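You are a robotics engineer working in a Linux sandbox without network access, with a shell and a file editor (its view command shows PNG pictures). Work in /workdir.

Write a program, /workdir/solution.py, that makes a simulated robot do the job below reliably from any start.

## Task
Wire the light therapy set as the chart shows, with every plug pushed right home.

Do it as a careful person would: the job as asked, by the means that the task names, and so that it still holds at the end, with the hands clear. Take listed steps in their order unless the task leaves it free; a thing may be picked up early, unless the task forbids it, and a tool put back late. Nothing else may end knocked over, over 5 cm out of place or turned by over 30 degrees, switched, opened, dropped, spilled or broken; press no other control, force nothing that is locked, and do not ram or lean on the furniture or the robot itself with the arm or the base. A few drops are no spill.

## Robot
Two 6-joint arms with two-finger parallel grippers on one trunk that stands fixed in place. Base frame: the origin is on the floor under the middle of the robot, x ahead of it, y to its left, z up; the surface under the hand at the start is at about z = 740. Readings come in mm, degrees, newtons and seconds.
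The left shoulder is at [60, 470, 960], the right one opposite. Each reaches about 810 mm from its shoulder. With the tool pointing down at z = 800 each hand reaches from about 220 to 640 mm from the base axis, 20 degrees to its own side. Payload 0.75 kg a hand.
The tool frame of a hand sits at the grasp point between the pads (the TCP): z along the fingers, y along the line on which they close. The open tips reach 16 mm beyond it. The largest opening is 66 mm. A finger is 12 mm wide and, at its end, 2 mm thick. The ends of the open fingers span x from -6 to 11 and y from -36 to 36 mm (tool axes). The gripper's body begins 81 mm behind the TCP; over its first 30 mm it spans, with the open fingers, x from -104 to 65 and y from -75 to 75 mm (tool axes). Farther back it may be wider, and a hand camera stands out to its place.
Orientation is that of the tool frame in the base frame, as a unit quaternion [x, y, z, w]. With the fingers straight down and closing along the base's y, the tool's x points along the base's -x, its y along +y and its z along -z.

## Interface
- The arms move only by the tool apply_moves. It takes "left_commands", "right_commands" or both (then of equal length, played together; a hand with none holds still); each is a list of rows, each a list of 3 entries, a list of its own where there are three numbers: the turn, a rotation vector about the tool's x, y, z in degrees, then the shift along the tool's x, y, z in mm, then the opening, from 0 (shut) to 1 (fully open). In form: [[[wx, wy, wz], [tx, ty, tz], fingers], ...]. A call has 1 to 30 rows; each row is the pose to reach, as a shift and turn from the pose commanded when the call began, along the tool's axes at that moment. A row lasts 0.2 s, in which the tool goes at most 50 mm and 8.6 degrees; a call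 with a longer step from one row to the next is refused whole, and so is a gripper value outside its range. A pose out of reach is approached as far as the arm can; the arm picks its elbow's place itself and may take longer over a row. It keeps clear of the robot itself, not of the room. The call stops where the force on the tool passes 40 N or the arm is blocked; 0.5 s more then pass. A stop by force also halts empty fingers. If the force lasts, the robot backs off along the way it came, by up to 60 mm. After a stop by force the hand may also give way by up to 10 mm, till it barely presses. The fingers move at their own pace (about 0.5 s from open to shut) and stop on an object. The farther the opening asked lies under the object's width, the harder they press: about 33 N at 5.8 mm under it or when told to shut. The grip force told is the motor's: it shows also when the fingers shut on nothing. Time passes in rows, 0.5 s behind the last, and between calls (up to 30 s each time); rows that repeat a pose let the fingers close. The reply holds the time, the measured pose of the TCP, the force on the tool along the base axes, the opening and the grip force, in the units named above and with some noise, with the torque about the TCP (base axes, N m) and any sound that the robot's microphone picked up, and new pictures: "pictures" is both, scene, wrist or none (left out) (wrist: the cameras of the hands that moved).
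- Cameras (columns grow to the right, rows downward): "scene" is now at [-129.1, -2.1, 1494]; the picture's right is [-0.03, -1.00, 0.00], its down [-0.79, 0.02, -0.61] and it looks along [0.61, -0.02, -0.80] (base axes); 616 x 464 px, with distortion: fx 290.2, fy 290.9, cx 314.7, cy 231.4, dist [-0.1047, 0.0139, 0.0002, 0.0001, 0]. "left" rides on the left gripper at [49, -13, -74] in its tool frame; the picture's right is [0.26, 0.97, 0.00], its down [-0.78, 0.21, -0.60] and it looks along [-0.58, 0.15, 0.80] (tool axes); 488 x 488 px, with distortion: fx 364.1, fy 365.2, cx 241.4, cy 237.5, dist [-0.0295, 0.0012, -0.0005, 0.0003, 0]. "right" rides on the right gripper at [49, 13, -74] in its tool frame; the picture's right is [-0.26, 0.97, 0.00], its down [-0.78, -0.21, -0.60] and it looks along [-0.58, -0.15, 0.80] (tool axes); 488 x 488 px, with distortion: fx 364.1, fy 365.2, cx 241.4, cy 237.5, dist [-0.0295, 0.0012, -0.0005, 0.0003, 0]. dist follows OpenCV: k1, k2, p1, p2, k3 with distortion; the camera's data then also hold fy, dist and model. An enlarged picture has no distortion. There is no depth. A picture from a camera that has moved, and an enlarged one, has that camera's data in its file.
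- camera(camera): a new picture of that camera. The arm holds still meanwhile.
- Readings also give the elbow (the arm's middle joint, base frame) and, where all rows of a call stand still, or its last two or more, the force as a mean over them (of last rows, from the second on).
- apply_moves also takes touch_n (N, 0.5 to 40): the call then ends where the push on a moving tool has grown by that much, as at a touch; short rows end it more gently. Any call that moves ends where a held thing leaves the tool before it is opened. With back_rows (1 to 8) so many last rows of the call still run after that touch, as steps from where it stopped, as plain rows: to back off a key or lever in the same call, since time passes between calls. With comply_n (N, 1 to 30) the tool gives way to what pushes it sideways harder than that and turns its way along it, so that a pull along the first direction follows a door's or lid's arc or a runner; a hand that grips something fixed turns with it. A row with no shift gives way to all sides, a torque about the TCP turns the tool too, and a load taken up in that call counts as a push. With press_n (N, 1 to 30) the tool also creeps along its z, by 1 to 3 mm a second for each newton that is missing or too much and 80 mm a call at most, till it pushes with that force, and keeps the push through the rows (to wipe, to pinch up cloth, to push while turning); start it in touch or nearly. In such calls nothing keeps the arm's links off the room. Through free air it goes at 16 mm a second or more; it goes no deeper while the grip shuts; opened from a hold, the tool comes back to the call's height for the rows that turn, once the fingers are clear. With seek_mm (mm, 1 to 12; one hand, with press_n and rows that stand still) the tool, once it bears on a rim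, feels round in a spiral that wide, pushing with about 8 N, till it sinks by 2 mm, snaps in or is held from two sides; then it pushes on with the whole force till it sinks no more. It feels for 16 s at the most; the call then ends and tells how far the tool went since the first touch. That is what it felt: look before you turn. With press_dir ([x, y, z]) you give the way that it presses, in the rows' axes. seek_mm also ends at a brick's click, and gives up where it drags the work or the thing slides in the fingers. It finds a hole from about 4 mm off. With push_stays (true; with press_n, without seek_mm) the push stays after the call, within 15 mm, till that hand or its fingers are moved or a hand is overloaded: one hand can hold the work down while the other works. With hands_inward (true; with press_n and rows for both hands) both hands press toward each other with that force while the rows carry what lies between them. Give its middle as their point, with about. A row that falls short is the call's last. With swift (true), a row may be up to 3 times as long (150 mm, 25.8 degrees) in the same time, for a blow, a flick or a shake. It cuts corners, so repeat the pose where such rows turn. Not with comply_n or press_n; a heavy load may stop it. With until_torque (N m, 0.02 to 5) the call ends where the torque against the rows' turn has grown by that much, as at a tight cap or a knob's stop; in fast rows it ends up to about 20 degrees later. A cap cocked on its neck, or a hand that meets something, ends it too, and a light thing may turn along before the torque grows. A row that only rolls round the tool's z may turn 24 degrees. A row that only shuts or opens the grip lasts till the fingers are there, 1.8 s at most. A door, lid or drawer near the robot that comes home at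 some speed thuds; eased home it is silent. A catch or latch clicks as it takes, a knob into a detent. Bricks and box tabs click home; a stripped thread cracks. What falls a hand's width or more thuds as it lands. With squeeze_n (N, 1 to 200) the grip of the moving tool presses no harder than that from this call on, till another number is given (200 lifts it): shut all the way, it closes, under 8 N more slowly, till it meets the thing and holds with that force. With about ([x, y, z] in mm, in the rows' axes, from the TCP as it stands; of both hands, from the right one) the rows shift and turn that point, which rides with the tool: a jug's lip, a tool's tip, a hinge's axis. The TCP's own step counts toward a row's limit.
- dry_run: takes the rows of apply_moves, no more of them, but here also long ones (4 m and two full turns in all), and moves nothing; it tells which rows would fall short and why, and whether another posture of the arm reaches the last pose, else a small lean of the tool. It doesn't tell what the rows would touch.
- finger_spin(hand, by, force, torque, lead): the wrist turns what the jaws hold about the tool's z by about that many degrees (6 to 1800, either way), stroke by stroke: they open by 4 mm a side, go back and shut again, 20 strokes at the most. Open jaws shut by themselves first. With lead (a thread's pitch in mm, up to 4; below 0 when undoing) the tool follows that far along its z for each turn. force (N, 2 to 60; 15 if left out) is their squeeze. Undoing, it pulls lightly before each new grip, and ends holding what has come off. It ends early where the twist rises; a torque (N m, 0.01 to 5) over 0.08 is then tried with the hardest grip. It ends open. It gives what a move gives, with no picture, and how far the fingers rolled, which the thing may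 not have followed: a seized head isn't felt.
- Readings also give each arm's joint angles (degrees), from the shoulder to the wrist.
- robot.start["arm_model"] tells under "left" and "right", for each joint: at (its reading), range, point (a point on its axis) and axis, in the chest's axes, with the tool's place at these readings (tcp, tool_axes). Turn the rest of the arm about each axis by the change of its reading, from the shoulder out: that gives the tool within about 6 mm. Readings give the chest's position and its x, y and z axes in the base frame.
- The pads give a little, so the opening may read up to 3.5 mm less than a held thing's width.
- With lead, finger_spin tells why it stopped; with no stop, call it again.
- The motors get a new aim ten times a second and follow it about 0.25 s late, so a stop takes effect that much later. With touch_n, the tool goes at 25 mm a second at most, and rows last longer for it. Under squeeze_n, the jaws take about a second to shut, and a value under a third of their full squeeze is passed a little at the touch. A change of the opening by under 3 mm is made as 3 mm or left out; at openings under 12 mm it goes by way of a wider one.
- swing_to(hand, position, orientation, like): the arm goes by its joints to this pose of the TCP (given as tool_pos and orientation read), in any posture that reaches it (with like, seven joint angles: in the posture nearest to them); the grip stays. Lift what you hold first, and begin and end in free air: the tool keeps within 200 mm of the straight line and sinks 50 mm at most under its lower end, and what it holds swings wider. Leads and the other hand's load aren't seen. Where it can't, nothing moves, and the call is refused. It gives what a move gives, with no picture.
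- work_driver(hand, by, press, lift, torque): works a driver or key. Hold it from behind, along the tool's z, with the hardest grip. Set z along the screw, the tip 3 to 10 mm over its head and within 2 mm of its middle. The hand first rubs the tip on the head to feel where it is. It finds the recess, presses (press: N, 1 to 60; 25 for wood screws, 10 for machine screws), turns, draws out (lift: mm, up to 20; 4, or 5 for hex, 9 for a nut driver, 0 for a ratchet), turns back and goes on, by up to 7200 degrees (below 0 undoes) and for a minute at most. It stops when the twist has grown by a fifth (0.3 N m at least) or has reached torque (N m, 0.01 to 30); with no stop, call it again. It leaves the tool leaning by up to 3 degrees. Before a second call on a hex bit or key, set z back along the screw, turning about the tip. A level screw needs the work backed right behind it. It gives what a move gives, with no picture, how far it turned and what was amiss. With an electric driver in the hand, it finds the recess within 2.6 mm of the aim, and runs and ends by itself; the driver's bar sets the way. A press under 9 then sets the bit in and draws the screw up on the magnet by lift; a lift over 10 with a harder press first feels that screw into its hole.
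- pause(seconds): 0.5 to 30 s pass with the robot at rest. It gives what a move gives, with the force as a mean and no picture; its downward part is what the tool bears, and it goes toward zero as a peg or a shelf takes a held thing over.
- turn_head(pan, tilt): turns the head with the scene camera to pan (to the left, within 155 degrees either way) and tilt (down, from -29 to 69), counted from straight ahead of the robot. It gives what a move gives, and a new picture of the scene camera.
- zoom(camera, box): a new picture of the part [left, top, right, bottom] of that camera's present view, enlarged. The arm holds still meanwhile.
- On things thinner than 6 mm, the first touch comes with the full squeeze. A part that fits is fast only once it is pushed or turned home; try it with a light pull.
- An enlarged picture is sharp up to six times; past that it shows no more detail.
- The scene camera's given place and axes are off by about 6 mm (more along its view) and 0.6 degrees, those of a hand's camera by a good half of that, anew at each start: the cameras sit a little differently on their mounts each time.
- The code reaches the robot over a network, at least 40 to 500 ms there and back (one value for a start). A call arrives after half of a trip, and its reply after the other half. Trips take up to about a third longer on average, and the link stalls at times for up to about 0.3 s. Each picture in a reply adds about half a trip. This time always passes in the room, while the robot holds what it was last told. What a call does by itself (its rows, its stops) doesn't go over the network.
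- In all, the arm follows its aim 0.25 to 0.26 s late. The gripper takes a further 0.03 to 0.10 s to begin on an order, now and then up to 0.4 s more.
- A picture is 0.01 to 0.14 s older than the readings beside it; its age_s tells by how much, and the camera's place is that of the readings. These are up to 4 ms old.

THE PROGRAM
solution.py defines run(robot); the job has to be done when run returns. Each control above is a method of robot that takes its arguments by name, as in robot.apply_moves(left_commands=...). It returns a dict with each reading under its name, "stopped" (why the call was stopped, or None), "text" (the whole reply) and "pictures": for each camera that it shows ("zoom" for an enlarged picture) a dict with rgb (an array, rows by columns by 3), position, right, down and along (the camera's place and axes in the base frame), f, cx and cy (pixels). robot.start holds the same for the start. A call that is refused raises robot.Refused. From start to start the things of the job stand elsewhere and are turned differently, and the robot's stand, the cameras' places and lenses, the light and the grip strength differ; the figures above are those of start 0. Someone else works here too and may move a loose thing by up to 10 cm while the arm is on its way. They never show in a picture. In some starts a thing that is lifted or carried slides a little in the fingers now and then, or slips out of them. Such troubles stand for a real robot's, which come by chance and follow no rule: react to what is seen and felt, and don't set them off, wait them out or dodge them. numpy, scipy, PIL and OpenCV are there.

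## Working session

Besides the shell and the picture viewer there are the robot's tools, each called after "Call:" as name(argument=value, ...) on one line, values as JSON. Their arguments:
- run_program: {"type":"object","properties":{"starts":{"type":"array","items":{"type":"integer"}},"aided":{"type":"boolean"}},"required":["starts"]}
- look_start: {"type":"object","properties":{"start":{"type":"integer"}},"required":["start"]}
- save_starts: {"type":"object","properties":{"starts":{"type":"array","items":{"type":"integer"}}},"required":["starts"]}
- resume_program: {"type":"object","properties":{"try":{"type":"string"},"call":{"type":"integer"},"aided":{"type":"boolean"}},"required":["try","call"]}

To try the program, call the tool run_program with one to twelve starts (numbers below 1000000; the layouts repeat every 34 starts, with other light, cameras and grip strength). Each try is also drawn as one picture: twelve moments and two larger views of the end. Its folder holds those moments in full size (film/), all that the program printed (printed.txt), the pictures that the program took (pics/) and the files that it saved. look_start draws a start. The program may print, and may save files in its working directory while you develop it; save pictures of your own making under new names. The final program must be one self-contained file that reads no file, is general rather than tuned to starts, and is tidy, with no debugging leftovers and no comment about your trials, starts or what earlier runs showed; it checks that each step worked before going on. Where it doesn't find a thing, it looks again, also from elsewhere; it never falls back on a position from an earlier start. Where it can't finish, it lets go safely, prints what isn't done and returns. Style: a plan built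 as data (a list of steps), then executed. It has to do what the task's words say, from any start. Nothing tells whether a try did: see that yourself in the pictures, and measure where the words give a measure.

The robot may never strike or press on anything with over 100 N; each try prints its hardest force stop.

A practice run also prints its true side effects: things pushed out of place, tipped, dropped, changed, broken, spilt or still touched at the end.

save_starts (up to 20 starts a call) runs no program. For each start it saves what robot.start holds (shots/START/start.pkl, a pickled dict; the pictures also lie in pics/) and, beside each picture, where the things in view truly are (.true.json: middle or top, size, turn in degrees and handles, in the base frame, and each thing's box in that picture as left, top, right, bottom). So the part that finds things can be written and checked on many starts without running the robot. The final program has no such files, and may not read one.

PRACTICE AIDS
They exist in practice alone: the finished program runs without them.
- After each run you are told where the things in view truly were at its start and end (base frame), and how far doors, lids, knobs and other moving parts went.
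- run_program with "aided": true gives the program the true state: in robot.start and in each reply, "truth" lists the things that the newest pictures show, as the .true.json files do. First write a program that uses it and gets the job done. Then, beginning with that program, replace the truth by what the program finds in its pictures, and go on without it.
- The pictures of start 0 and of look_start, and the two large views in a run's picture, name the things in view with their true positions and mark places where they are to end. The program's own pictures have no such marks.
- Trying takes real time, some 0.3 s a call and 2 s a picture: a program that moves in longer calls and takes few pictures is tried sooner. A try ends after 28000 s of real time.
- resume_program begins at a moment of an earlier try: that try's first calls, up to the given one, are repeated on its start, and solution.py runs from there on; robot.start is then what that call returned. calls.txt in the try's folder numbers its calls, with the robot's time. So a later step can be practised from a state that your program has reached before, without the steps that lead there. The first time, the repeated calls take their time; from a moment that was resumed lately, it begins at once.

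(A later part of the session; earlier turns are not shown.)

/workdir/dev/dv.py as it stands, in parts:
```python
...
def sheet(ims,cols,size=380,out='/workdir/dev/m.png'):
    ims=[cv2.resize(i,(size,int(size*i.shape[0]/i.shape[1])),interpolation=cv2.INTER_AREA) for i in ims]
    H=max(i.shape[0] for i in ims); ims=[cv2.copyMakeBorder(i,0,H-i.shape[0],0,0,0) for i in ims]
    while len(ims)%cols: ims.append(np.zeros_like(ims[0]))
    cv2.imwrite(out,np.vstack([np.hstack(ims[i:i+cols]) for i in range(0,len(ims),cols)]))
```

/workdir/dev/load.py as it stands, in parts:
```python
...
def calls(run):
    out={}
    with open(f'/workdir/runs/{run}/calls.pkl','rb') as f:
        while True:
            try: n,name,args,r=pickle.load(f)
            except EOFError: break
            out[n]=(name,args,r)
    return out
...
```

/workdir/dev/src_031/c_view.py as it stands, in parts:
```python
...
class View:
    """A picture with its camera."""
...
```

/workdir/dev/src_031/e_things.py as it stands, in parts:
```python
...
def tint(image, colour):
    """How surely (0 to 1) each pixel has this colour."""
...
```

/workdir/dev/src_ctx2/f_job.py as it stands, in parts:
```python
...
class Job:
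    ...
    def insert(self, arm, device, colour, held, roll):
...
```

Call:
run_program(starts=[68,48,50,52,55,62,67,134,80,81,92,117], aided=true)

```text
start 68: the program ran to its end; ended at 940 s after 580 calls; force stops 0; side effects: none; picture: runs/031_start68/film.png
truly, at the start (base frame, mm): red lead middle [311.0, 186.0, 752.0]; red plug middle [293.0, 42.0, 756.0], turned -54.0 degrees; red plug middle [335.0, 43.0, 756.0], turned -4.0 degrees; yellow lead middle [320.0, -201.0, 752.0]; yellow plug middle [295.0, -66.0, 756.0], turned -173.0 degrees; yellow plug middle [338.0, -65.0, 756.0], turned -165.0 degrees; black lead middle [394.0, 189.0, 752.0]; black plug middle [377.0, 55.0, 756.0], turned -29.0 degrees; black plug middle [419.0, 56.0, 756.0], turned -91.0 degrees; blue lead middle [404.0, -199.0, 752.0]; blue plug middle [380.0, -56.0, 756.0], turned -4.0 degrees; blue plug middle [421.0, -55.0, 756.0], turned -171.0 degrees; lead board middle [357.0, -6.0, 744.0], turned -89.0 degrees; red light panel middle [570.0, -207.0, 813.0], turned -94.0 degrees; blue light panel middle [608.0, 191.0, 813.0], turned -88.0 degrees; power pack middle [565.0, 324.0, 771.0], turned -105.0 degrees
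truly, at the end (base frame, mm): red lead middle [378.0, -149.0, 756.0]; red plug middle [523.0, -204.0, 770.0], turned 85.0 degrees; red plug middle [514.0, -86.0, 770.0], turned 70.0 degrees; yellow lead middle [473.0, -226.0, 755.0]; yellow plug middle [508.0, -34.0, 770.0], turned -107.0 degrees; yellow plug middle [530.0, -374.0, 770.0], turned -91.0 degrees; black lead middle [393.0, 213.0, 756.0]; black plug middle [508.0, 71.0, 770.0], turned -90.0 degrees; black plug middle [503.0, 340.0, 770.0], turned 70.0 degrees; blue lead middle [403.0, 117.0, 758.0]; blue plug middle [562.0, 188.0, 770.0], turned 97.0 degrees; blue plug middle [517.0, 18.0, 770.0], turned 91.0 degrees; power pack middle [565.0, 324.0, 771.0], turned -105.0 degrees; session timer middle [585.0, -373.0, 782.0], turned -89.0 degrees
All eight plugs are home.

start 48: the program ran to its end; ended at 1251 s after 706 calls; force stops 0; side effects: none; picture: runs/031_start48/film.png
truly, at the start (base frame, mm): red lead middle [314.0, 168.0, 752.0]; red plug middle [295.0, 24.0, 756.0], turned -55.0 degrees; red plug middle [337.0, 25.0, 756.0], turned -5.0 degrees; yellow lead middle [320.0, -219.0, 752.0]; yellow plug middle [297.0, -84.0, 756.0], turned -174.0 degrees; yellow plug middle [339.0, -83.0, 756.0], turned -165.0 degrees; black lead middle [398.0, 170.0, 752.0]; black plug middle [379.0, 36.0, 756.0], turned -29.0 degrees; black plug middle [421.0, 37.0, 756.0], turned -91.0 degrees; blue lead middle [404.0, -218.0, 752.0]; blue plug middle [381.0, -74.0, 756.0], turned -5.0 degrees; blue plug middle [423.0, -73.0, 756.0], turned -172.0 degrees; blue light panel middle [562.0, 199.0, 813.0], turned -78.0 degrees; power pack middle [562.0, 345.0, 771.0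], turned -76.0 degrees; red light panel middle [584.0, -202.0, 813.0], turned -86.0 degrees; lead board middle [359.0, -25.0, 744.0], turned -89.0 degrees
truly, at the end (base frame, mm): red lead middle [381.0, -163.0, 757.0]; red plug middle [537.0, -206.0, 770.0], turned 94.0 degrees; red plug middle [501.0, -80.0, 770.0], turned -86.0 degrees; yellow lead middle [438.0, -187.0, 756.0]; yellow plug middle [495.0, -28.0, 770.0], turned -94.0 degrees; yellow plug middle [579.0, -340.0, 770.0], turned -106.0 degrees; black lead middle [381.0, 203.0, 756.0]; black plug middle [498.0, 76.0, 770.0], turned -72.0 degrees; black plug middle [500.0, 329.0, 770.0], turned -71.0 degrees; blue lead middle [373.0, 105.0, 757.0]; blue plug middle [516.0, 189.0, 770.0], turned 107.0 degrees; blue plug middle [506.0, 23.0, 770.0], turned -93.0 degrees; power pack middle [562.0, 345.0, 771.0], turned -76.0 degrees; blue light panel middle [562.0, 199.0, 813.0], turned -78.0 degrees
All eight plugs are home.

start 50: the program ran to its end; ended at 919 s after 584 calls; force stops 0; side effects: none; picture: runs/031_start50/film.png
truly, at the start (base frame, mm): red lead middle [322.0, 307.0, 752.0]; red plug middle [298.0, 164.0, 756.0], turned -57.0 degrees; red plug middle [340.0, 163.0, 756.0], turned -7.0 degrees; yellow lead middle [315.0, -80.0, 752.0]; yellow plug middle [296.0, 56.0, 756.0], turned -176.0 degrees; yellow plug middle [338.0, 55.0, 756.0], turned -167.0 degrees; black lead middle [406.0, 306.0, 752.0]; black plug middle [382.0, 173.0, 756.0], turned -31.0 degrees; black plug middle [424.0, 172.0, 756.0], turned -93.0 degrees; blue lead middle [399.0, -82.0, 752.0]; blue plug middle [381.0, 62.0, 756.0], turned -6.0 degrees; blue plug middle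 [422.0, 62.0, 756.0], turned -174.0 degrees; lead board middle [360.0, 113.0, 744.0], turned -91.0 degrees; blue light panel middle [584.0, 240.0, 813.0], turned -106.0 degrees; light controller middle [570.0, 40.0, 782.0], turned -98.0 degrees; red light panel middle [587.0, -152.0, 813.0], turned -94.0 degrees
truly, at the end (base frame, mm): red lead middle [383.0, -112.0, 758.0]; red plug middle [541.0, -148.0, 770.0], turned 85.0 degrees; red plug middle [497.0, -29.0, 770.0], turned -98.0 degrees; yellow lead middle [482.0, -143.0, 756.0]; yellow plug middle [496.0, 23.0, 770.0], turned 85.0 degrees; yellow plug middle [530.0, -306.0, 770.0], turned -105.0 degrees; black lead middle [400.0, 267.0, 757.0]; black plug middle [507.0, 127.0, 770.0], turned 69.0 degrees; black plug middle [525.0, 391.0, 770.0], turned -88.0 degrees; blue lead middle [391.0, 187.0, 758.0]; blue plug middle [540.0, 253.0, 770.0], turned -106.0 degrees; blue plug middle [511.0, 74.0, 770.0], turned 83.0 degrees; lead board middle [361.0, 113.0, 744.0], turned -91.0 degrees; session timer middle [583.0, -320.0, 782.0], turned -104.0 degrees; power pack middle [590.0, 391.0, 771.0], turned -91.0 degrees; blue light panel middle [584.0, 240.0, 813.0], turned -106.0 degrees
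All eight plugs are home.

start 52: the program ran to its end; ended at 1026 s after 636 calls; force stops 0; side effects: none; picture: runs/031_start52/film.png
truly, at the start (base frame, mm): red lead middle [315.0, 260.0, 752.0]; red plug middle [294.0, 116.0, 756.0], turned -56.0 degrees; red plug middle [335.0, 116.0, 756.0], turned -6.0 degrees; yellow lead middle [314.0, -128.0, 752.0]; yellow plug middle [293.0, 8.0, 756.0], turned -175.0 degrees; yellow plug middle [335.0, 8.0, 756.0], turned -166.0 degrees; black lead middle [399.0, 260.0, 752.0]; black plug middle [378.0, 126.0, 756.0], turned -31.0 degrees; black plug middle [420.0, 126.0, 756.0], turned -93.0 degrees; blue lead middle [397.0, -128.0, 752.0]; blue plug middle [377.0, 16.0, 756.0], turned -6.0 degrees; blue plug middle [419.0, 16.0, 756.0], turned -173.0 degrees; lead board middle [356.0, 66.0, 744.0], turned -90.0 degrees; red light panel middle [574.0, -93.0, 813.0], turned -100.0 degrees; blue light panel middle [606.0, 298.0, 813.0], turned -83.0 degrees; session timer middle [597.0, -222.0, 782.0], turned -98.0 degrees
truly, at the end (base frame, mm): red lead middle [382.0, -31.0, 758.0]; red plug middle [528.0, -84.0, 770.0], turned 79.0 degrees; red plug middle [519.0, 28.0, 770.0], turned -88.0 degrees; yellow lead middle [416.0, -69.0, 756.0]; yellow plug middle [511.0, 80.0, 770.0], turned 94.0 degrees; yellow plug middle [544.0, -213.0, 770.0], turned -102.0 degrees; black lead middle [430.0, 337.0, 756.0]; black plug middle [508.0, 184.0, 770.0], turned -83.0 degrees; black plug middle [572.0, 448.0, 770.0], turned -105.0 degrees; blue lead middle [402.0, 222.0, 757.0]; blue plug middle [559.0, 292.0, 770.0], turned 98.0 degrees; blue plug middle [519.0, 132.0, 770.0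], turned 91.0 degrees
All eight plugs are home.

start 55: the program ran to its end; ended at 1035 s after 633 calls; force stops 0; side effects: none; picture: runs/031_start55/film.png
truly, at the start (base frame, mm): red lead middle [311.0, 211.0, 752.0]; red plug middle [297.0, 67.0, 756.0], turned -53.0 degrees; red plug middle [339.0, 69.0, 756.0], turned -3.0 degrees; yellow lead middle [331.0, -176.0, 752.0]; yellow plug middle [303.0, -41.0, 756.0], turned -172.0 degrees; yellow plug middle [345.0, -39.0, 756.0], turned -163.0 degrees; black lead middle [395.0, 216.0, 752.0]; black plug middle [381.0, 81.0, 756.0], turned -27.0 degrees; black plug middle [423.0, 84.0, 756.0], turned -89.0 degrees; blue lead middle [415.0, -171.0, 752.0]; blue plug middle [387.0, -29.0, 756.0], turned -2.0 degrees; blue plug middle [428.0, -27.0, 756.0], turned -170.0 degrees; lead board middle [363.0, 20.0, 744.0], turned -87.0 degrees; red light panel middle [567.0, -193.0, 813.0], turned -84.0 degrees; light controller middle [584.0, 18.0, 782.0], turned -79.0 degrees; blue light panel middle [600.0, 221.0, 813.0], turned -75.0 degrees
truly, at the end (base frame, mm): red lead middle [390.0, -149.0, 757.0]; red plug middle [520.0, -198.0, 770.0], turned 94.0 degrees; red plug middle [536.0, -70.0, 770.0], turned -79.0 degrees; yellow lead middle [487.0, -183.0, 755.0]; yellow plug middle [518.0, -21.0, 770.0], turned -92.0 degrees; yellow plug middle [534.0, -329.0, 770.0], turned -111.0 degrees; black lead middle [408.0, 224.0, 756.0]; black plug middle [497.0, 82.0, 770.0], turned -77.0 degrees; black plug middle [538.0, 369.0, 770.0], turned -73.0 degrees; blue lead middle [403.0, 93.0, 758.0]; blue plug middle [555.0, 208.0, 770.0], turned 107.0 degrees; blue plug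 middle [516.0, 32.0, 770.0], turned -80.0 degrees; session timer middle [585.0, -348.0, 782.0], turned -110.0 degrees; power pack middle [601.0, 383.0, 771.0], turned -78.0 degrees; red light panel middle [567.0, -193.0, 813.0], turned -84.0 degrees
All eight plugs are home.

start 62: the program ran to its end; ended at 1040 s after 637 calls; force stops 0; side effects: none; picture: runs/031_start62/film.png
truly, at the start (base frame, mm): red lead middle [323.0, 223.0, 752.0]; red plug middle [302.0, 79.0, 756.0], turned -56.0 degrees; red plug middle [344.0, 79.0, 756.0], turned -6.0 degrees; yellow lead middle [324.0, -165.0, 752.0]; yellow plug middle [302.0, -29.0, 756.0], turned -175.0 degrees; yellow plug middle [345.0, -29.0, 756.0], turned -166.0 degrees; black lead middle [407.0, 223.0, 752.0]; black plug middle [386.0, 89.0, 756.0], turned -30.0 degrees; black plug middle [428.0, 89.0, 756.0], turned -92.0 degrees; blue lead middle [407.0, -165.0, 752.0]; blue plug middle [387.0, -21.0, 756.0], turned -5.0 degrees; blue plug middle [428.0, -21.0, 756.0], turned -173.0 degrees; lead board middle [366.0, 29.0, 744.0], turned -90.0 degrees; red light panel middle [573.0, -210.0, 813.0], turned -90.0 degrees; light controller middle [575.0, -15.0, 782.0], turned -100.0 degrees; blue light panel middle [591.0, 206.0, 813.0], turned -76.0 degrees
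truly, at the end (base frame, mm): red lead middle [374.0, -151.0, 756.0]; red plug middle [526.0, -210.0, 770.0], turned 90.0 degrees; red plug middle [499.0, -82.0, 770.0], turned 80.0 degrees; yellow lead middle [475.0, -207.0, 759.0]; yellow plug middle [499.0, -29.0, 770.0], turned -99.0 degrees; yellow plug middle [553.0, -362.0, 770.0], turned -101.0 degrees; black lead middle [418.0, 212.0, 756.0]; black plug middle [515.0, 74.0, 770.0], turned -93.0 degrees; black plug middle [555.0, 327.0, 770.0], turned -79.0 degrees; blue lead middle [442.0, 36.0, 762.0]; blue plug middle [545.0, 195.0, 770.0], turned 104.0 degrees; blue plug middle [516.0, 21.0, 770.0], turned 100.0 degrees
All eight plugs are home.

start 67: the program ran to its end; ended at 1329 s after 727 calls; force stops 0; side effects: none; picture: runs/031_start67/film.png
truly, at the start (base frame, mm): red lead middle [340.0, 205.0, 752.0]; red plug middle [308.0, 63.0, 756.0], turned -60.0 degrees; red plug middle [349.0, 60.0, 756.0], turned -10.0 degrees; yellow lead middle [309.0, -182.0, 752.0]; yellow plug middle [299.0, -45.0, 756.0], turned -179.0 degrees; yellow plug middle [341.0, -48.0, 756.0], turned -171.0 degrees; black lead middle [424.0, 198.0, 752.0]; black plug middle [392.0, 67.0, 756.0], turned -35.0 degrees; black plug middle [434.0, 63.0, 756.0], turned -97.0 degrees; blue lead middle [393.0, -188.0, 752.0]; blue plug middle [384.0, -43.0, 756.0], turned -10.0 degrees; blue plug middle [425.0, -47.0, 756.0], turned -177.0 degrees; lead board middle [367.0, 8.0, 744.0], turned -95.0 degrees; light controller middle [573.0, 13.0, 782.0], turned -86.0 degrees; blue light panel middle [592.0, 206.0, 813.0], turned -77.0 degrees
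truly, at the end (base frame, mm): red lead middle [393.0, -135.0, 756.0]; red plug middle [544.0, -169.0, 770.0], turned 68.0 degrees; red plug middle [514.0, -69.0, 770.0], turned 92.0 degrees; yellow lead middle [485.0, -200.0, 757.0]; yellow plug middle [503.0, -19.0, 770.0], turned -86.0 degrees; yellow plug middle [569.0, -340.0, 770.0], turned -92.0 degrees; black lead middle [405.0, 221.0, 758.0]; black plug middle [493.0, 86.0, 770.0], turned -78.0 degrees; black plug middle [536.0, 368.0, 770.0], turned 76.0 degrees; blue lead middle [391.0, 99.0, 759.0]; blue plug middle [546.0, 196.0, 770.0], turned 103.0 degrees; blue plug middle [507.0, 34.0, 770.0], turned -87.0 degrees; power pack middle [594.0, 396.0, 771.0], turned -64.0 degrees
All eight plugs are home.

start 134: the program ran to its end; ended at 1079 s after 602 calls; force stops 0; side effects: none; picture: runs/031_start134/film.png
truly, at the start (base frame, mm): red lead middle [322.0, 101.0, 752.0]; red plug middle [302.0, -43.0, 756.0], turned -55.0 degrees; red plug middle [343.0, -42.0, 756.0], turned -5.0 degrees; yellow lead middle [324.0, -286.0, 752.0]; yellow plug middle [302.0, -151.0, 756.0], turned -174.0 degrees; yellow plug middle [344.0, -150.0, 756.0], turned -166.0 degrees; black lead middle [406.0, 102.0, 752.0]; black plug middle [386.0, -32.0, 756.0], turned -30.0 degrees; black plug middle [428.0, -31.0, 756.0], turned -92.0 degrees; blue lead middle [408.0, -286.0, 752.0]; blue plug middle [386.0, -142.0, 756.0], turned -5.0 degrees; blue plug middle [428.0, -142.0, 756.0], turned -172.0 degrees; lead board middle [365.0, -92.0, 744.0], turned -90.0 degrees; blue light panel middle [562.0, 116.0, 813.0], turned -82.0 degrees; light controller middle [590.0, -100.0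, 782.0], turned -90.0 degrees; power pack middle [566.0, 275.0, 771.0], turned -69.0 degrees
truly, at the end (base frame, mm): red lead middle [396.0, -248.0, 756.0]; red plug middle [547.0, -298.0, 770.0], turned -94.0 degrees; red plug middle [526.0, -178.0, 770.0], turned 88.0 degrees; yellow lead middle [479.0, -303.0, 759.0]; yellow plug middle [518.0, -126.0, 770.0], turned -91.0 degrees; yellow plug middle [549.0, -439.0, 770.0], turned -98.0 degrees; black lead middle [396.0, 116.0, 758.0]; black plug middle [516.0, -22.0, 770.0], turned 88.0 degrees; black plug middle [506.0, 252.0, 770.0], turned -39.0 degrees; blue lead middle [385.0, 6.0, 758.0]; blue plug middle [516.0, 111.0, 770.0], turned 98.0 degrees; blue plug middle [526.0, -74.0, 770.0], turned -91.0 degrees; power pack middle [566.0, 275.0, 771.0], turned -69.0 degrees; lead board middle [381.0, -104.0, 744.0], turned -92.0 degrees; red light panel middle [593.0, -302.0, 813.0], turned -96.0 degrees; session timer middle [603.0, -445.0, 782.0], turned -96.0 degrees
All eight plugs are home.

start 80: the program ran to its end; ended at 1152 s after 700 calls; force stops 0; side effects: none; picture: runs/031_start80/film.png
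truly, at the start (base frame, mm): red lead middle [314.0, 183.0, 752.0]; red plug middle [294.0, 39.0, 756.0], turned -55.0 degrees; red plug middle [335.0, 39.0, 756.0], turned -5.0 degrees; yellow lead middle [316.0, -205.0, 752.0]; yellow plug middle [294.0, -69.0, 756.0], turned -174.0 degrees; yellow plug middle [336.0, -69.0, 756.0], turned -166.0 degrees; black lead middle [398.0, 184.0, 752.0]; black plug middle [377.0, 50.0, 756.0], turned -30.0 degrees; black plug middle [419.0, 50.0, 756.0], turned -92.0 degrees; blue lead middle [400.0, -204.0, 752.0]; blue plug middle [378.0, -60.0, 756.0], turned -5.0 degrees; blue plug middle [420.0, -60.0, 756.0], turned -172.0 degrees; blue light panel middle [560.0, 218.0, 813.0], turned -71.0 degrees; lead board middle [357.0, -10.0, 744.0], turned -90.0 degrees; power pack middle [564.0, 379.0, 771.0], turned -70.0 degrees; light controller middle [590.0, 0.0, 782.0], turned -90.0 degrees
truly, at the end (base frame, mm): red lead middle [383.0, -146.0, 757.0]; red plug middle [520.0, -214.0, 770.0], turned 88.0 degrees; red plug middle [526.0, -78.0, 770.0], turned -87.0 degrees; yellow lead middle [480.0, -186.0, 760.0]; yellow plug middle [518.0, -26.0, 770.0], turned -92.0 degrees; yellow plug middle [532.0, -335.0, 770.0], turned -90.0 degrees; black lead middle [396.0, 208.0, 756.0]; black plug middle [516.0, 78.0, 770.0], turned -86.0 degrees; black plug middle [503.0, 357.0, 770.0], turned -67.0 degrees; blue lead middle [384.0, 97.0, 758.0]; blue plug middle [515.0, 203.0, 770.0], turned 110.0 degrees; blue plug middle [526.0, 26.0, 770.0], turned 91.0 degrees; power pack middle [564.0, 379.0, 771.0], turned -70.0 degrees; session timer middle [588.0, -334.0, 782.0], turned -89.0 degrees; blue light panel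 middle [559.0, 218.0, 813.0], turned -71.0 degrees; red light panel middle [567.0, -215.0, 813.0], turned -91.0 degrees
All eight plugs are home.

start 81: the program ran to its end; ended at 108 s after 68 calls; force stops 0; side effects: none; picture: runs/031_start81/film.png
truly, at the start (base frame, mm): red lead middle [328.0, 167.0, 752.0]; red plug middle [304.0, 23.0, 756.0], turned -57.0 degrees; red plug middle [346.0, 23.0, 756.0], turned -7.0 degrees; yellow lead middle [320.0, -221.0, 752.0]; yellow plug middle [301.0, -85.0, 756.0], turned -176.0 degrees; yellow plug middle [344.0, -86.0, 756.0], turned -167.0 degrees; black lead middle [412.0, 165.0, 752.0]; black plug middle [388.0, 32.0, 756.0], turned -32.0 degrees; black plug middle [430.0, 31.0, 756.0], turned -93.0 degrees; blue lead middle [404.0, -222.0, 752.0]; blue plug middle [386.0, -78.0, 756.0], turned -7.0 degrees; blue plug middle [428.0, -79.0, 756.0], turned -174.0 degrees; lead board middle [366.0, -28.0, 744.0], turned -91.0 degrees; red light panel middle [568.0, -314.0, 813.0], turned -111.0 degrees; session timer middle [596.0, -472.0, 782.0], turned -89.0 degrees; blue light panel middle [570.0, 101.0, 813.0], turned -72.0 degrees
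truly, at the end (base frame, mm): red lead middle [328.0, 167.0, 752.0]; red plug middle [304.0, 23.0, 756.0], turned -57.0 degrees; red plug middle [346.0, 23.0, 756.0], turned -7.0 degrees; yellow lead middle [320.0, -221.0, 752.0]; yellow plug middle [301.0, -85.0, 756.0], turned -176.0 degrees; yellow plug middle [344.0, -86.0, 756.0], turned -167.0 degrees; black lead middle [412.0, 165.0, 752.0]; black plug middle [388.0, 32.0, 756.0], turned -32.0 degrees; black plug middle [430.0, 31.0, 756.0], turned -93.0 degrees; blue lead middle [404.0, -222.0, 752.0]; blue plug middle [386.0, -78.0, 756.0], turned -7.0 degrees; blue plug middle [428.0, -79.0, 756.0], turned -174.0 degrees; red light panel middle [568.0, -314.0, 813.0], turned -111.0 degrees; session timer middle [596.0, -472.0, 782.0], turned -89.0 degrees
Not done: find the devices; calibrate the arms; black plug home in the power pack; black plug home in the controller; blue plug home in the blue panel; blue plug home in the controller; yellow plug home in the controller; yellow plug home in the timer; red plug home in the red panel; red plug home in the controller

start 92: the program ran to its end; ended at 1098 s after 618 calls; force stops 0; side effects: none; picture: runs/031_start92/film.png
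truly, at the start (base frame, mm): red lead middle [322.0, 214.0, 752.0]; red plug middle [297.0, 70.0, 756.0], turned -57.0 degrees; red plug middle [339.0, 69.0, 756.0], turned -7.0 degrees; yellow lead middle [312.0, -174.0, 752.0]; yellow plug middle [294.0, -38.0, 756.0], turned -176.0 degrees; yellow plug middle [336.0, -39.0, 756.0], turned -168.0 degrees; black lead middle [406.0, 212.0, 752.0]; black plug middle [381.0, 78.0, 756.0], turned -32.0 degrees; black plug middle [423.0, 77.0, 756.0], turned -94.0 degrees; blue lead middle [395.0, -176.0, 752.0]; blue plug middle [378.0, -32.0, 756.0], turned -7.0 degrees; blue plug middle [420.0, -33.0, 756.0], turned -174.0 degrees; lead board middle [358.0, 19.0, 744.0], turned -91.0 degrees; light controller middle [582.0, 5.0, 782.0], turned -84.0 degrees; blue light panel middle [615.0, 208.0, 813.0], turned -82.0 degrees; power pack middle [563.0, 352.0, 771.0], turned -65.0 degrees
truly, at the end (base frame, mm): red lead middle [414.0, -132.0, 761.0]; red plug middle [567.0, -208.0, 770.0], turned 65.0 degrees; red plug middle [527.0, -80.0, 770.0], turned 93.0 degrees; yellow lead middle [468.0, -209.0, 762.0]; yellow plug middle [513.0, -29.0, 770.0], turned -85.0 degrees; yellow plug middle [530.0, -369.0, 770.0], turned -87.0 degrees; black lead middle [384.0, 189.0, 756.0]; black plug middle [499.0, 75.0, 770.0], turned -80.0 degrees; black plug middle [505.0, 325.0, 770.0], turned -23.0 degrees; blue lead middle [408.0, 121.0, 758.0]; blue plug middle [569.0, 201.0, 770.0], turned 99.0 degrees; blue plug middle [515.0, 24.0, 770.0], turned -84.0 degrees; power pack middle [563.0, 352.0, 771.0], turned -65.0 degrees; session timer middle [584.0, -366.0, 782.0], turned -87.0 degrees
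All eight plugs are home.

start 117: the program ran to its end; ended at 983 s after 602 calls; force stops 0; side effects: none; picture: runs/031_start117/film.png
truly, at the start (base frame, mm): red lead middle [324.0, 235.0, 752.0]; red plug middle [302.0, 92.0, 756.0], turned -56.0 degrees; red plug middle [344.0, 92.0, 756.0], turned -6.0 degrees; yellow lead middle [321.0, -152.0, 752.0]; yellow plug middle [301.0, -16.0, 756.0], turned -175.0 degrees; yellow plug middle [343.0, -17.0, 756.0], turned -167.0 degrees; black lead middle [408.0, 235.0, 752.0]; black plug middle [386.0, 101.0, 756.0], turned -31.0 degrees; black plug middle [428.0, 101.0, 756.0], turned -93.0 degrees; blue lead middle [405.0, -153.0, 752.0]; blue plug middle [385.0, -9.0, 756.0], turned -6.0 degrees; blue plug middle [427.0, -9.0, 756.0], turned -173.0 degrees; blue light panel middle [562.0, 203.0, 813.0], turned -75.0 degrees; lead board middle [364.0, 41.0, 744.0], turned -90.0 degrees; light controller middle [576.0, 2.0, 782.0], turned -93.0 degrees; power pack middle [612.0, 357.0, 771.0], turned -88.0 degrees
truly, at the end (base frame, mm): red lead middle [384.0, -159.0, 756.0]; red plug middle [531.0, -214.0, 770.0], turned -71.0 degrees; red plug middle [509.0, -73.0, 770.0], turned -90.0 degrees; yellow lead middle [484.0, -204.0, 756.0]; yellow plug middle [503.0, -21.0, 770.0], turned -93.0 degrees; yellow plug middle [565.0, -346.0, 770.0], turned -88.0 degrees; black lead middle [413.0, 228.0, 756.0]; black plug middle [506.0, 84.0, 770.0], turned -59.0 degrees; black plug middle [548.0, 354.0, 770.0], turned -83.0 degrees; blue lead middle [435.0, 32.0, 762.0]; blue plug middle [517.0, 191.0, 770.0], turned 106.0 degrees; blue plug middle [514.0, 31.0, 770.0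], turned -124.0 degrees; blue light panel middle [562.0, 203.0, 813.0], turned -75.0 degrees
All eight plugs are home.
```

```bash
cd /workdir; python3 dev/summ.py 031 | cut -c1-330; python3 dev/truth.py 031 2>&1 | cut -c1-200; grep -v "leads" runs/031_start81/trace.txt | cut -c1-170 | head -50; ls runs/031_start81 | tr '\n' ' '
```

```text
031_start117 980.3 601 bla>p bla>c f blu>b blu>c yel>c yel>t f red>r red>c | All eight plugs are home.
031_start134 1075.8 601 bla>p f bla>c f blu>b blu>c yel>c yel>t f red>r red>c | All eight plugs are home.
031_start48 1247.2 705 bla>p bla>c f blu>b blu>c yel>c yel>t!NOSNAP [435:the yellow plug has come out of the timer] f [445:blocked] f yel>t f red>r red>c | All eight plugs are home.
031_start50 915.8 583 bla>p bla>c f blu>b blu>c yel>c yel>t f red>r red>c | All eight plugs are home.
031_start52 1022.5 635 bla>p bla>c f blu>b blu>c yel>c f [363:blocked] HAUL yel>t f red>r red>c | All eight plugs are home.
031_start55 1031.6 632 bla>p bla>c f blu>b blu>c yel>c yel>t f red>r f red>c | All eight plugs are home.
031_start62 1037.1 636 bla>p bla>c f blu>b blu>c yel>c yel>t f red>r f [513:width] red>c | All eight plugs are home.
031_start67 1325.5 726 HAUL [52:cord?] HAUL [81:cord?] HAUL [112:cord?] bla>p bla>c f blu>b blu>c yel>c yel>t f red>r f red>c | All eight plugs are home.
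031_start68 936.7 579 bla>p bla>c f blu>b blu>c yel>c yel>t f red>r red>c | All eight plugs are home.
031_start80 1149.3 699 bla>p bla>c f blu>b blu>c yel>c yel>t f red>r red>c | All eight plugs are home.
031_start81 107.6 68 [0:the timer can't be found]++ | Not done: find the devices; calibrate the arms; black plug home in the power pack; black p
031_start92 1094.6 617 bla>p bla>c f blu>b blu>c yel>c yel>t f red>r f red>c | All eight plugs are home.
031_start117 [0.2, -0.6, -0.3, -1.0, 0.1, -0.3, -0.4, 0.1] {}
031_start134 [0.0, 0.0, 0.0, 0.0, -0.1, -0.3, -0.2, 0.3] {'timer': (1, 0), 'blue': (1, 0)}
031_start48 [1.2, 0.4, 0.7, 0.0, 0.6, 0.7, -0.4, 0.0] {'red': (0, 1), 'timer': (6, -3)}
031_start50 [1.6, 0.3, 0.0, -0.2, -0.6, -0.3, 0.3, 1.0] {'lead': (1, 0), 'controller': (1, 0)}
031_start52 [1.0, 0.0, 0.0, 0.0, 0.9, 0.4, 0.2, 0.6] {'timer': (1, -1)}
031_start55 [-0.8, 0.1, 0.2, -0.1, -0.6, 0.8, -0.1, 0.5] {'lead': (1, 0), 'timer': (1, 0), 'blue': (1, 1)}
031_start62 [0.5, 0.4, 0.4, -0.8, -0.2, 0.5, 0.2, 0.8] {'timer': (1, 0), 'blue': (1, 0)}
031_start67 [0.7, 0.4, 0.1, 0.6, 0.6, 0.7, 0.5, 0.4] {'blue': (0, -1)}
031_start68 [-0.6, -0.5, -0.4, 0.6, -0.4, 0.6, 0.5, 0.0] {'lead': (3, 0), 'blue': (0, 1)}
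031_start80 [0.0, 0.0, 0.0, 0.0, -0.0, 0.5, 1.5, 0.8] {'lead': (5, 0), 'timer': (4, -2), 'blue': (1, 0)}
031_start81 [99.0, 99.0, 99.0, 99.0, 99.0, 99.0, 99.0, 99.0] {}
031_start92 [1.2, 0.6, 0.2, -0.4, -0.1, 0.0, -0.4, -0.0] {'lead': (6, -1), 'timer': (1, 0), 'blue': (1, 0), 'red': (0, 1)}
STEP survey () 0 0.0
survey controller 1 (array([ 541.64, -107.49,  740.  ]), -5.6, np.float64(0.83))
survey blue panel 1 (array([536.52,  90.13, 740.  ]), 19.0, np.float64(0.81))
survey red panel 1 (array([ 540.69, -298.73,  740.  ]), -20.0, np.float64(0.77))
survey timer 1 (array([289.2 , -81.26, 740.  ]), -0.4, np.float64(0.31))
survey power pack 1 (array([575.62, 254.37, 740.  ]), 16.8, np.float64(0.9))
survey controller 1 (array([ 541.64, -107.49,  740.  ]), -5.6, np.float64(0.83))
survey blue panel 1 (array([536.52,  90.13, 740.  ]), 19.0, np.float64(0.81))
survey red panel 1 (array([ 540.69, -298.73,  740.  ]), -20.0, np.float64(0.77))
survey timer 1 (array([238.56, 113.22, 740.  ]), 0.0, np.float64(0.38))
survey power pack 1 (array([575.62, 254.37, 740.  ]), 16.8, np.float64(0.9))
SETBACK the timer can't be found
STEP survey () 26 43.5
survey controller 1 (array([ 541.65, -107.49,  740.  ]), -5.6, np.float64(0.83))
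survey blue panel 1 (array([536.52,  90.12, 740.  ]), 19.0, np.float64(0.81))
survey red panel 1 (array([ 540.7, -298.7,  740. ]), -20.1, np.float64(0.76))
survey timer 1 (array([ 309.19, -260.74,  740.  ]), -0.6, np.float64(0.32))
survey power pack 1 (array([575.64, 254.39, 740.  ]), 16.8, np.float64(0.87))
survey controller 1 (array([ 541.65, -107.49,  740.  ]), -5.6, np.float64(0.83))
survey blue panel 1 (array([536.52,  90.12, 740.  ]), 19.0, np.float64(0.81))
survey red panel 1 (array([ 540.7, -298.7,  740. ]), -20.1, np.float64(0.76))
survey timer 1 (array([238.59, 112.45, 740.  ]), -0.0, np.float64(0.37))
survey power pack 1 (array([575.64, 254.39, 740.  ]), 16.8, np.float64(0.87))
SETBACK the timer can't be found
STEP survey () 47 74.9
survey controller 1 (array([ 541.65, -107.49,  740.  ]), -5.6, np.float64(0.83))
survey blue panel 1 (array([536.52,  90.13, 740.  ]), 19.0, np.float64(0.81))
survey red panel 1 (array([ 540.7 , -298.71,  740.  ]), -20.1, np.float64(0.76))
survey timer 1 (array([ 309.27, -260.79,  740.  ]), -0.6, np.float64(0.32))
survey power pack 1 (array([575.64, 254.38, 740.  ]), 16.8, np.float64(0.87))
survey controller 1 (array([ 541.65, -107.49,  740.  ]), -5.6, np.float64(0.83))
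survey blue panel 1 (array([536.52,  90.13, 740.  ]), 19.0, np.float64(0.81))
survey red panel 1 (array([ 540.69, -298.71,  740.  ]), -20.1, np.float64(0.76))
survey timer 1 (array([238.79, 114.68, 740.  ]), 0.0, np.float64(0.37))
survey power pack 1 (array([575.64, 254.38, 740.  ]), 16.8, np.float64(0.87))
SETBACK the timer can't be found
STEP withdraw () 68 107.6
calls.pkl calls.txt film film.png pics printed.txt solution.py states.pkl trace.txt v0005_scene.jpg v0006_zoom.jpg v0007_zoom.jpg v0008_zoom.jpg v0010_left.jpg v0012_left.jpg v0014_left.jpg v0016_left.jpg v0019_right.jpg v0021_right.jpg v0023_right.jpg v0025_right.jpg v0027_zoom.jpg v0028_zoom.jpg v0029_zoom.jpg v0031_left.jpg v0033_left.jpg v0035_left.jpg v0037_left.jpg v0040_right.jpg v0042_right.jpg v0044_right.jpg v0046_right.jpg v0048_zoom.jpg v0049_zoom.jpg v0050_zoom.jpg v0052_left.jpg v0054_left.jpg v0056_left.jpg v0058_left.jpg v0061_right.jpg v0063_right.jpg v0065_right.jpg v0067_right.jpg 
```

View /workdir/runs/031_start81/film.png

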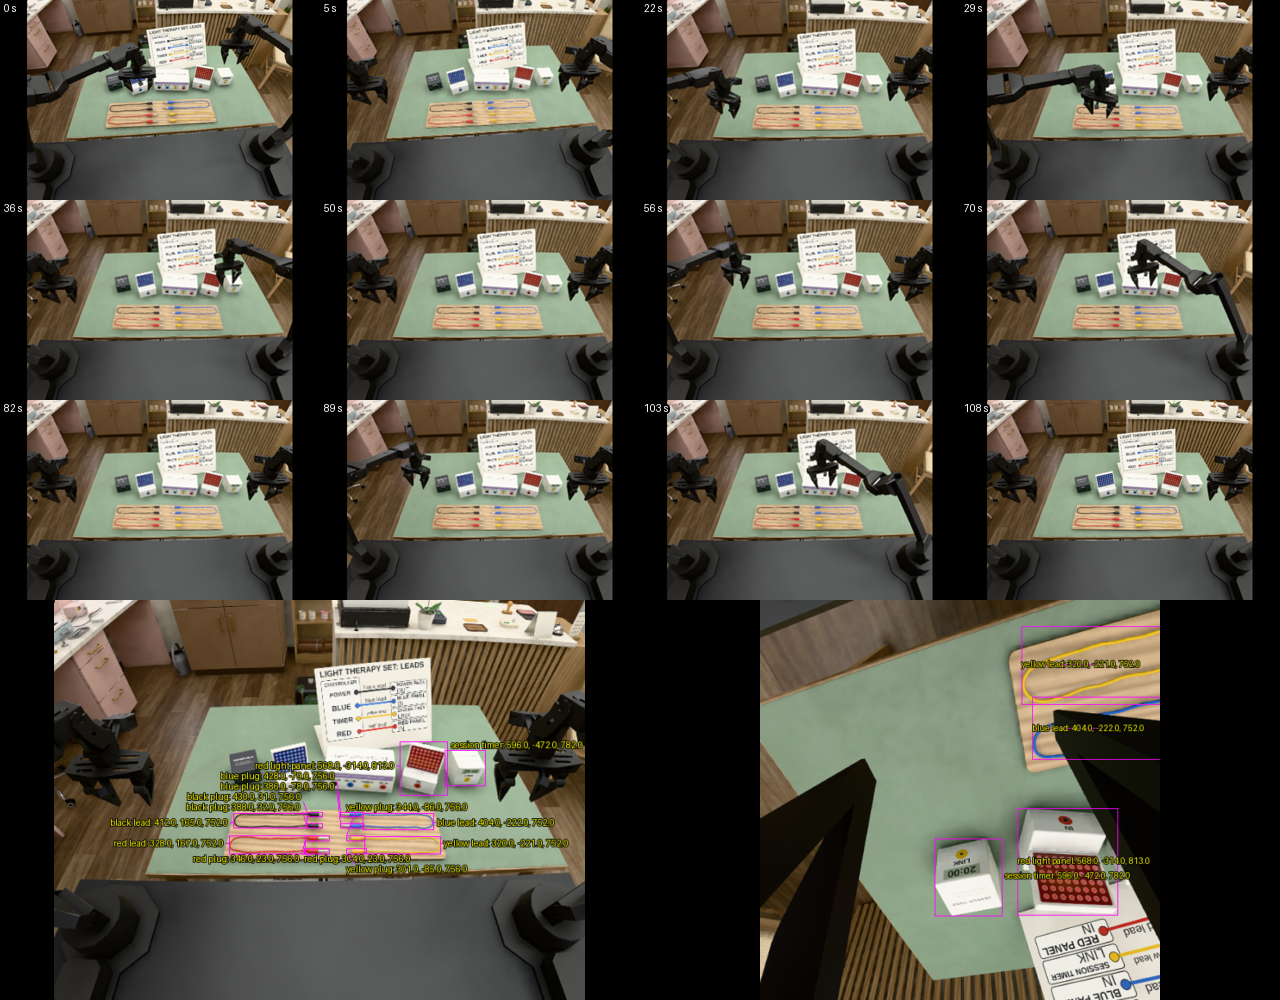

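```bash
cd /workdir && cat > dev/t71.py <<'E'
import sys; sys.path.insert(0,'/workdir/dev')
from t42 import *
ims=[]
for run,n,c in (('031_start81',8,'yellow'),('031_start81',7,'yellow'),('031_start67',54,'black')):
    C=calls(run); v=View(pic(run,C,n)); ims+= [v.image[...,::-1].astype(np.uint8),np.dstack([(tint(v.image,c)*255).astype(np.uint8)]*3)]
sheet(ims,2,616)
E
python3 dev/t71.py; grep -v "leads\|^survey\|^cal\|^    \[\|^  0\.\|^ -0" runs/031_start67/trace.txt | cut -c1-150 | head -32
```

```text
STEP survey () 0 0.0
STEP calibrate () 8 8.5
STEP connect ('power pack', 'black', 'far') 52 90.6
  candidate black 0.94 [395.42  44.52 756.5 ] -99.96
  candidate black 0.92 [436.89  41.64 756.5 ] -100.75
  candidate black 0.87 [431.37 -19.58 756.5 ] 70.3
  candidate black 0.84 [399.94  81.9  756.5 ] -92.52
  candidate black 0.83 [442.88  85.67 756.5 ] -93.23
  candidate black 0.8 [456.53 292.37 756.5 ] 90.03
  candidate black 0.77 [308.86  30.34 756.5 ] -83.12
  candidate black 0.77 [524.13 577.91 747.5 ] -162.53
  candidate black 0.76 [397.97 126.61 756.5 ] 91.08
  candidate black 1.24 [439.58  44.89 756.5 ] -94.77
  candidate black 1.22 [397.46  48.7  756.5 ] -95.57
  candidate black 0.87 [431.37 -19.58 756.5 ] 70.3
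  candidate black 0.84 [399.94  81.9  756.5 ] -92.52
  candidate black 0.83 [442.88  85.67 756.5 ] -93.23
  candidate black 0.8 [456.53 292.37 756.5 ] 90.03
  candidate black 0.79 [393.05  88.97 756.5 ] 106.54
  candidate black 0.78 [441.65 118.47 756.5 ] -103.81
  candidate black 0.78 [437.16  95.7  756.5 ] 101.2
  candidate black 0.77 [308.86  30.34 756.5 ] -83.12
  candidate black 0.77 [524.13 577.91 747.5 ] -162.53
  candidate black 0.76 [397.97 126.61 756.5 ] 91.08
way 0.88 left 15 0 [439.58  44.89 756.5 ] -94.77 least 0.86
inspect power pack 0.69 [-0.93  0.32 -0.26 -0.02  0.11 -0.05] [558.56 370.36 739.74]
hover [0.99, 0.99, 0.64, 0.99] [0.95, 0.94, 0.57, 0.94] [438.73  44.25 755.86] [ 0.7  -0.79 -0.64 -0.   -0.68 -0.45]
haul right [388.7  -46.11 751.  ] 40.0 20 [-24.57  67.93   0.  ]
cord 60.31 [390.4  -71.58 765.29] 90.0
SETBACK the blue cord can't be taken where it seemed to lie
STEP connect ('power pack', 'black', 'far') 81 143.7
  candidate black 0.98 [395.54  44.24 756.5 ] -99.7
```

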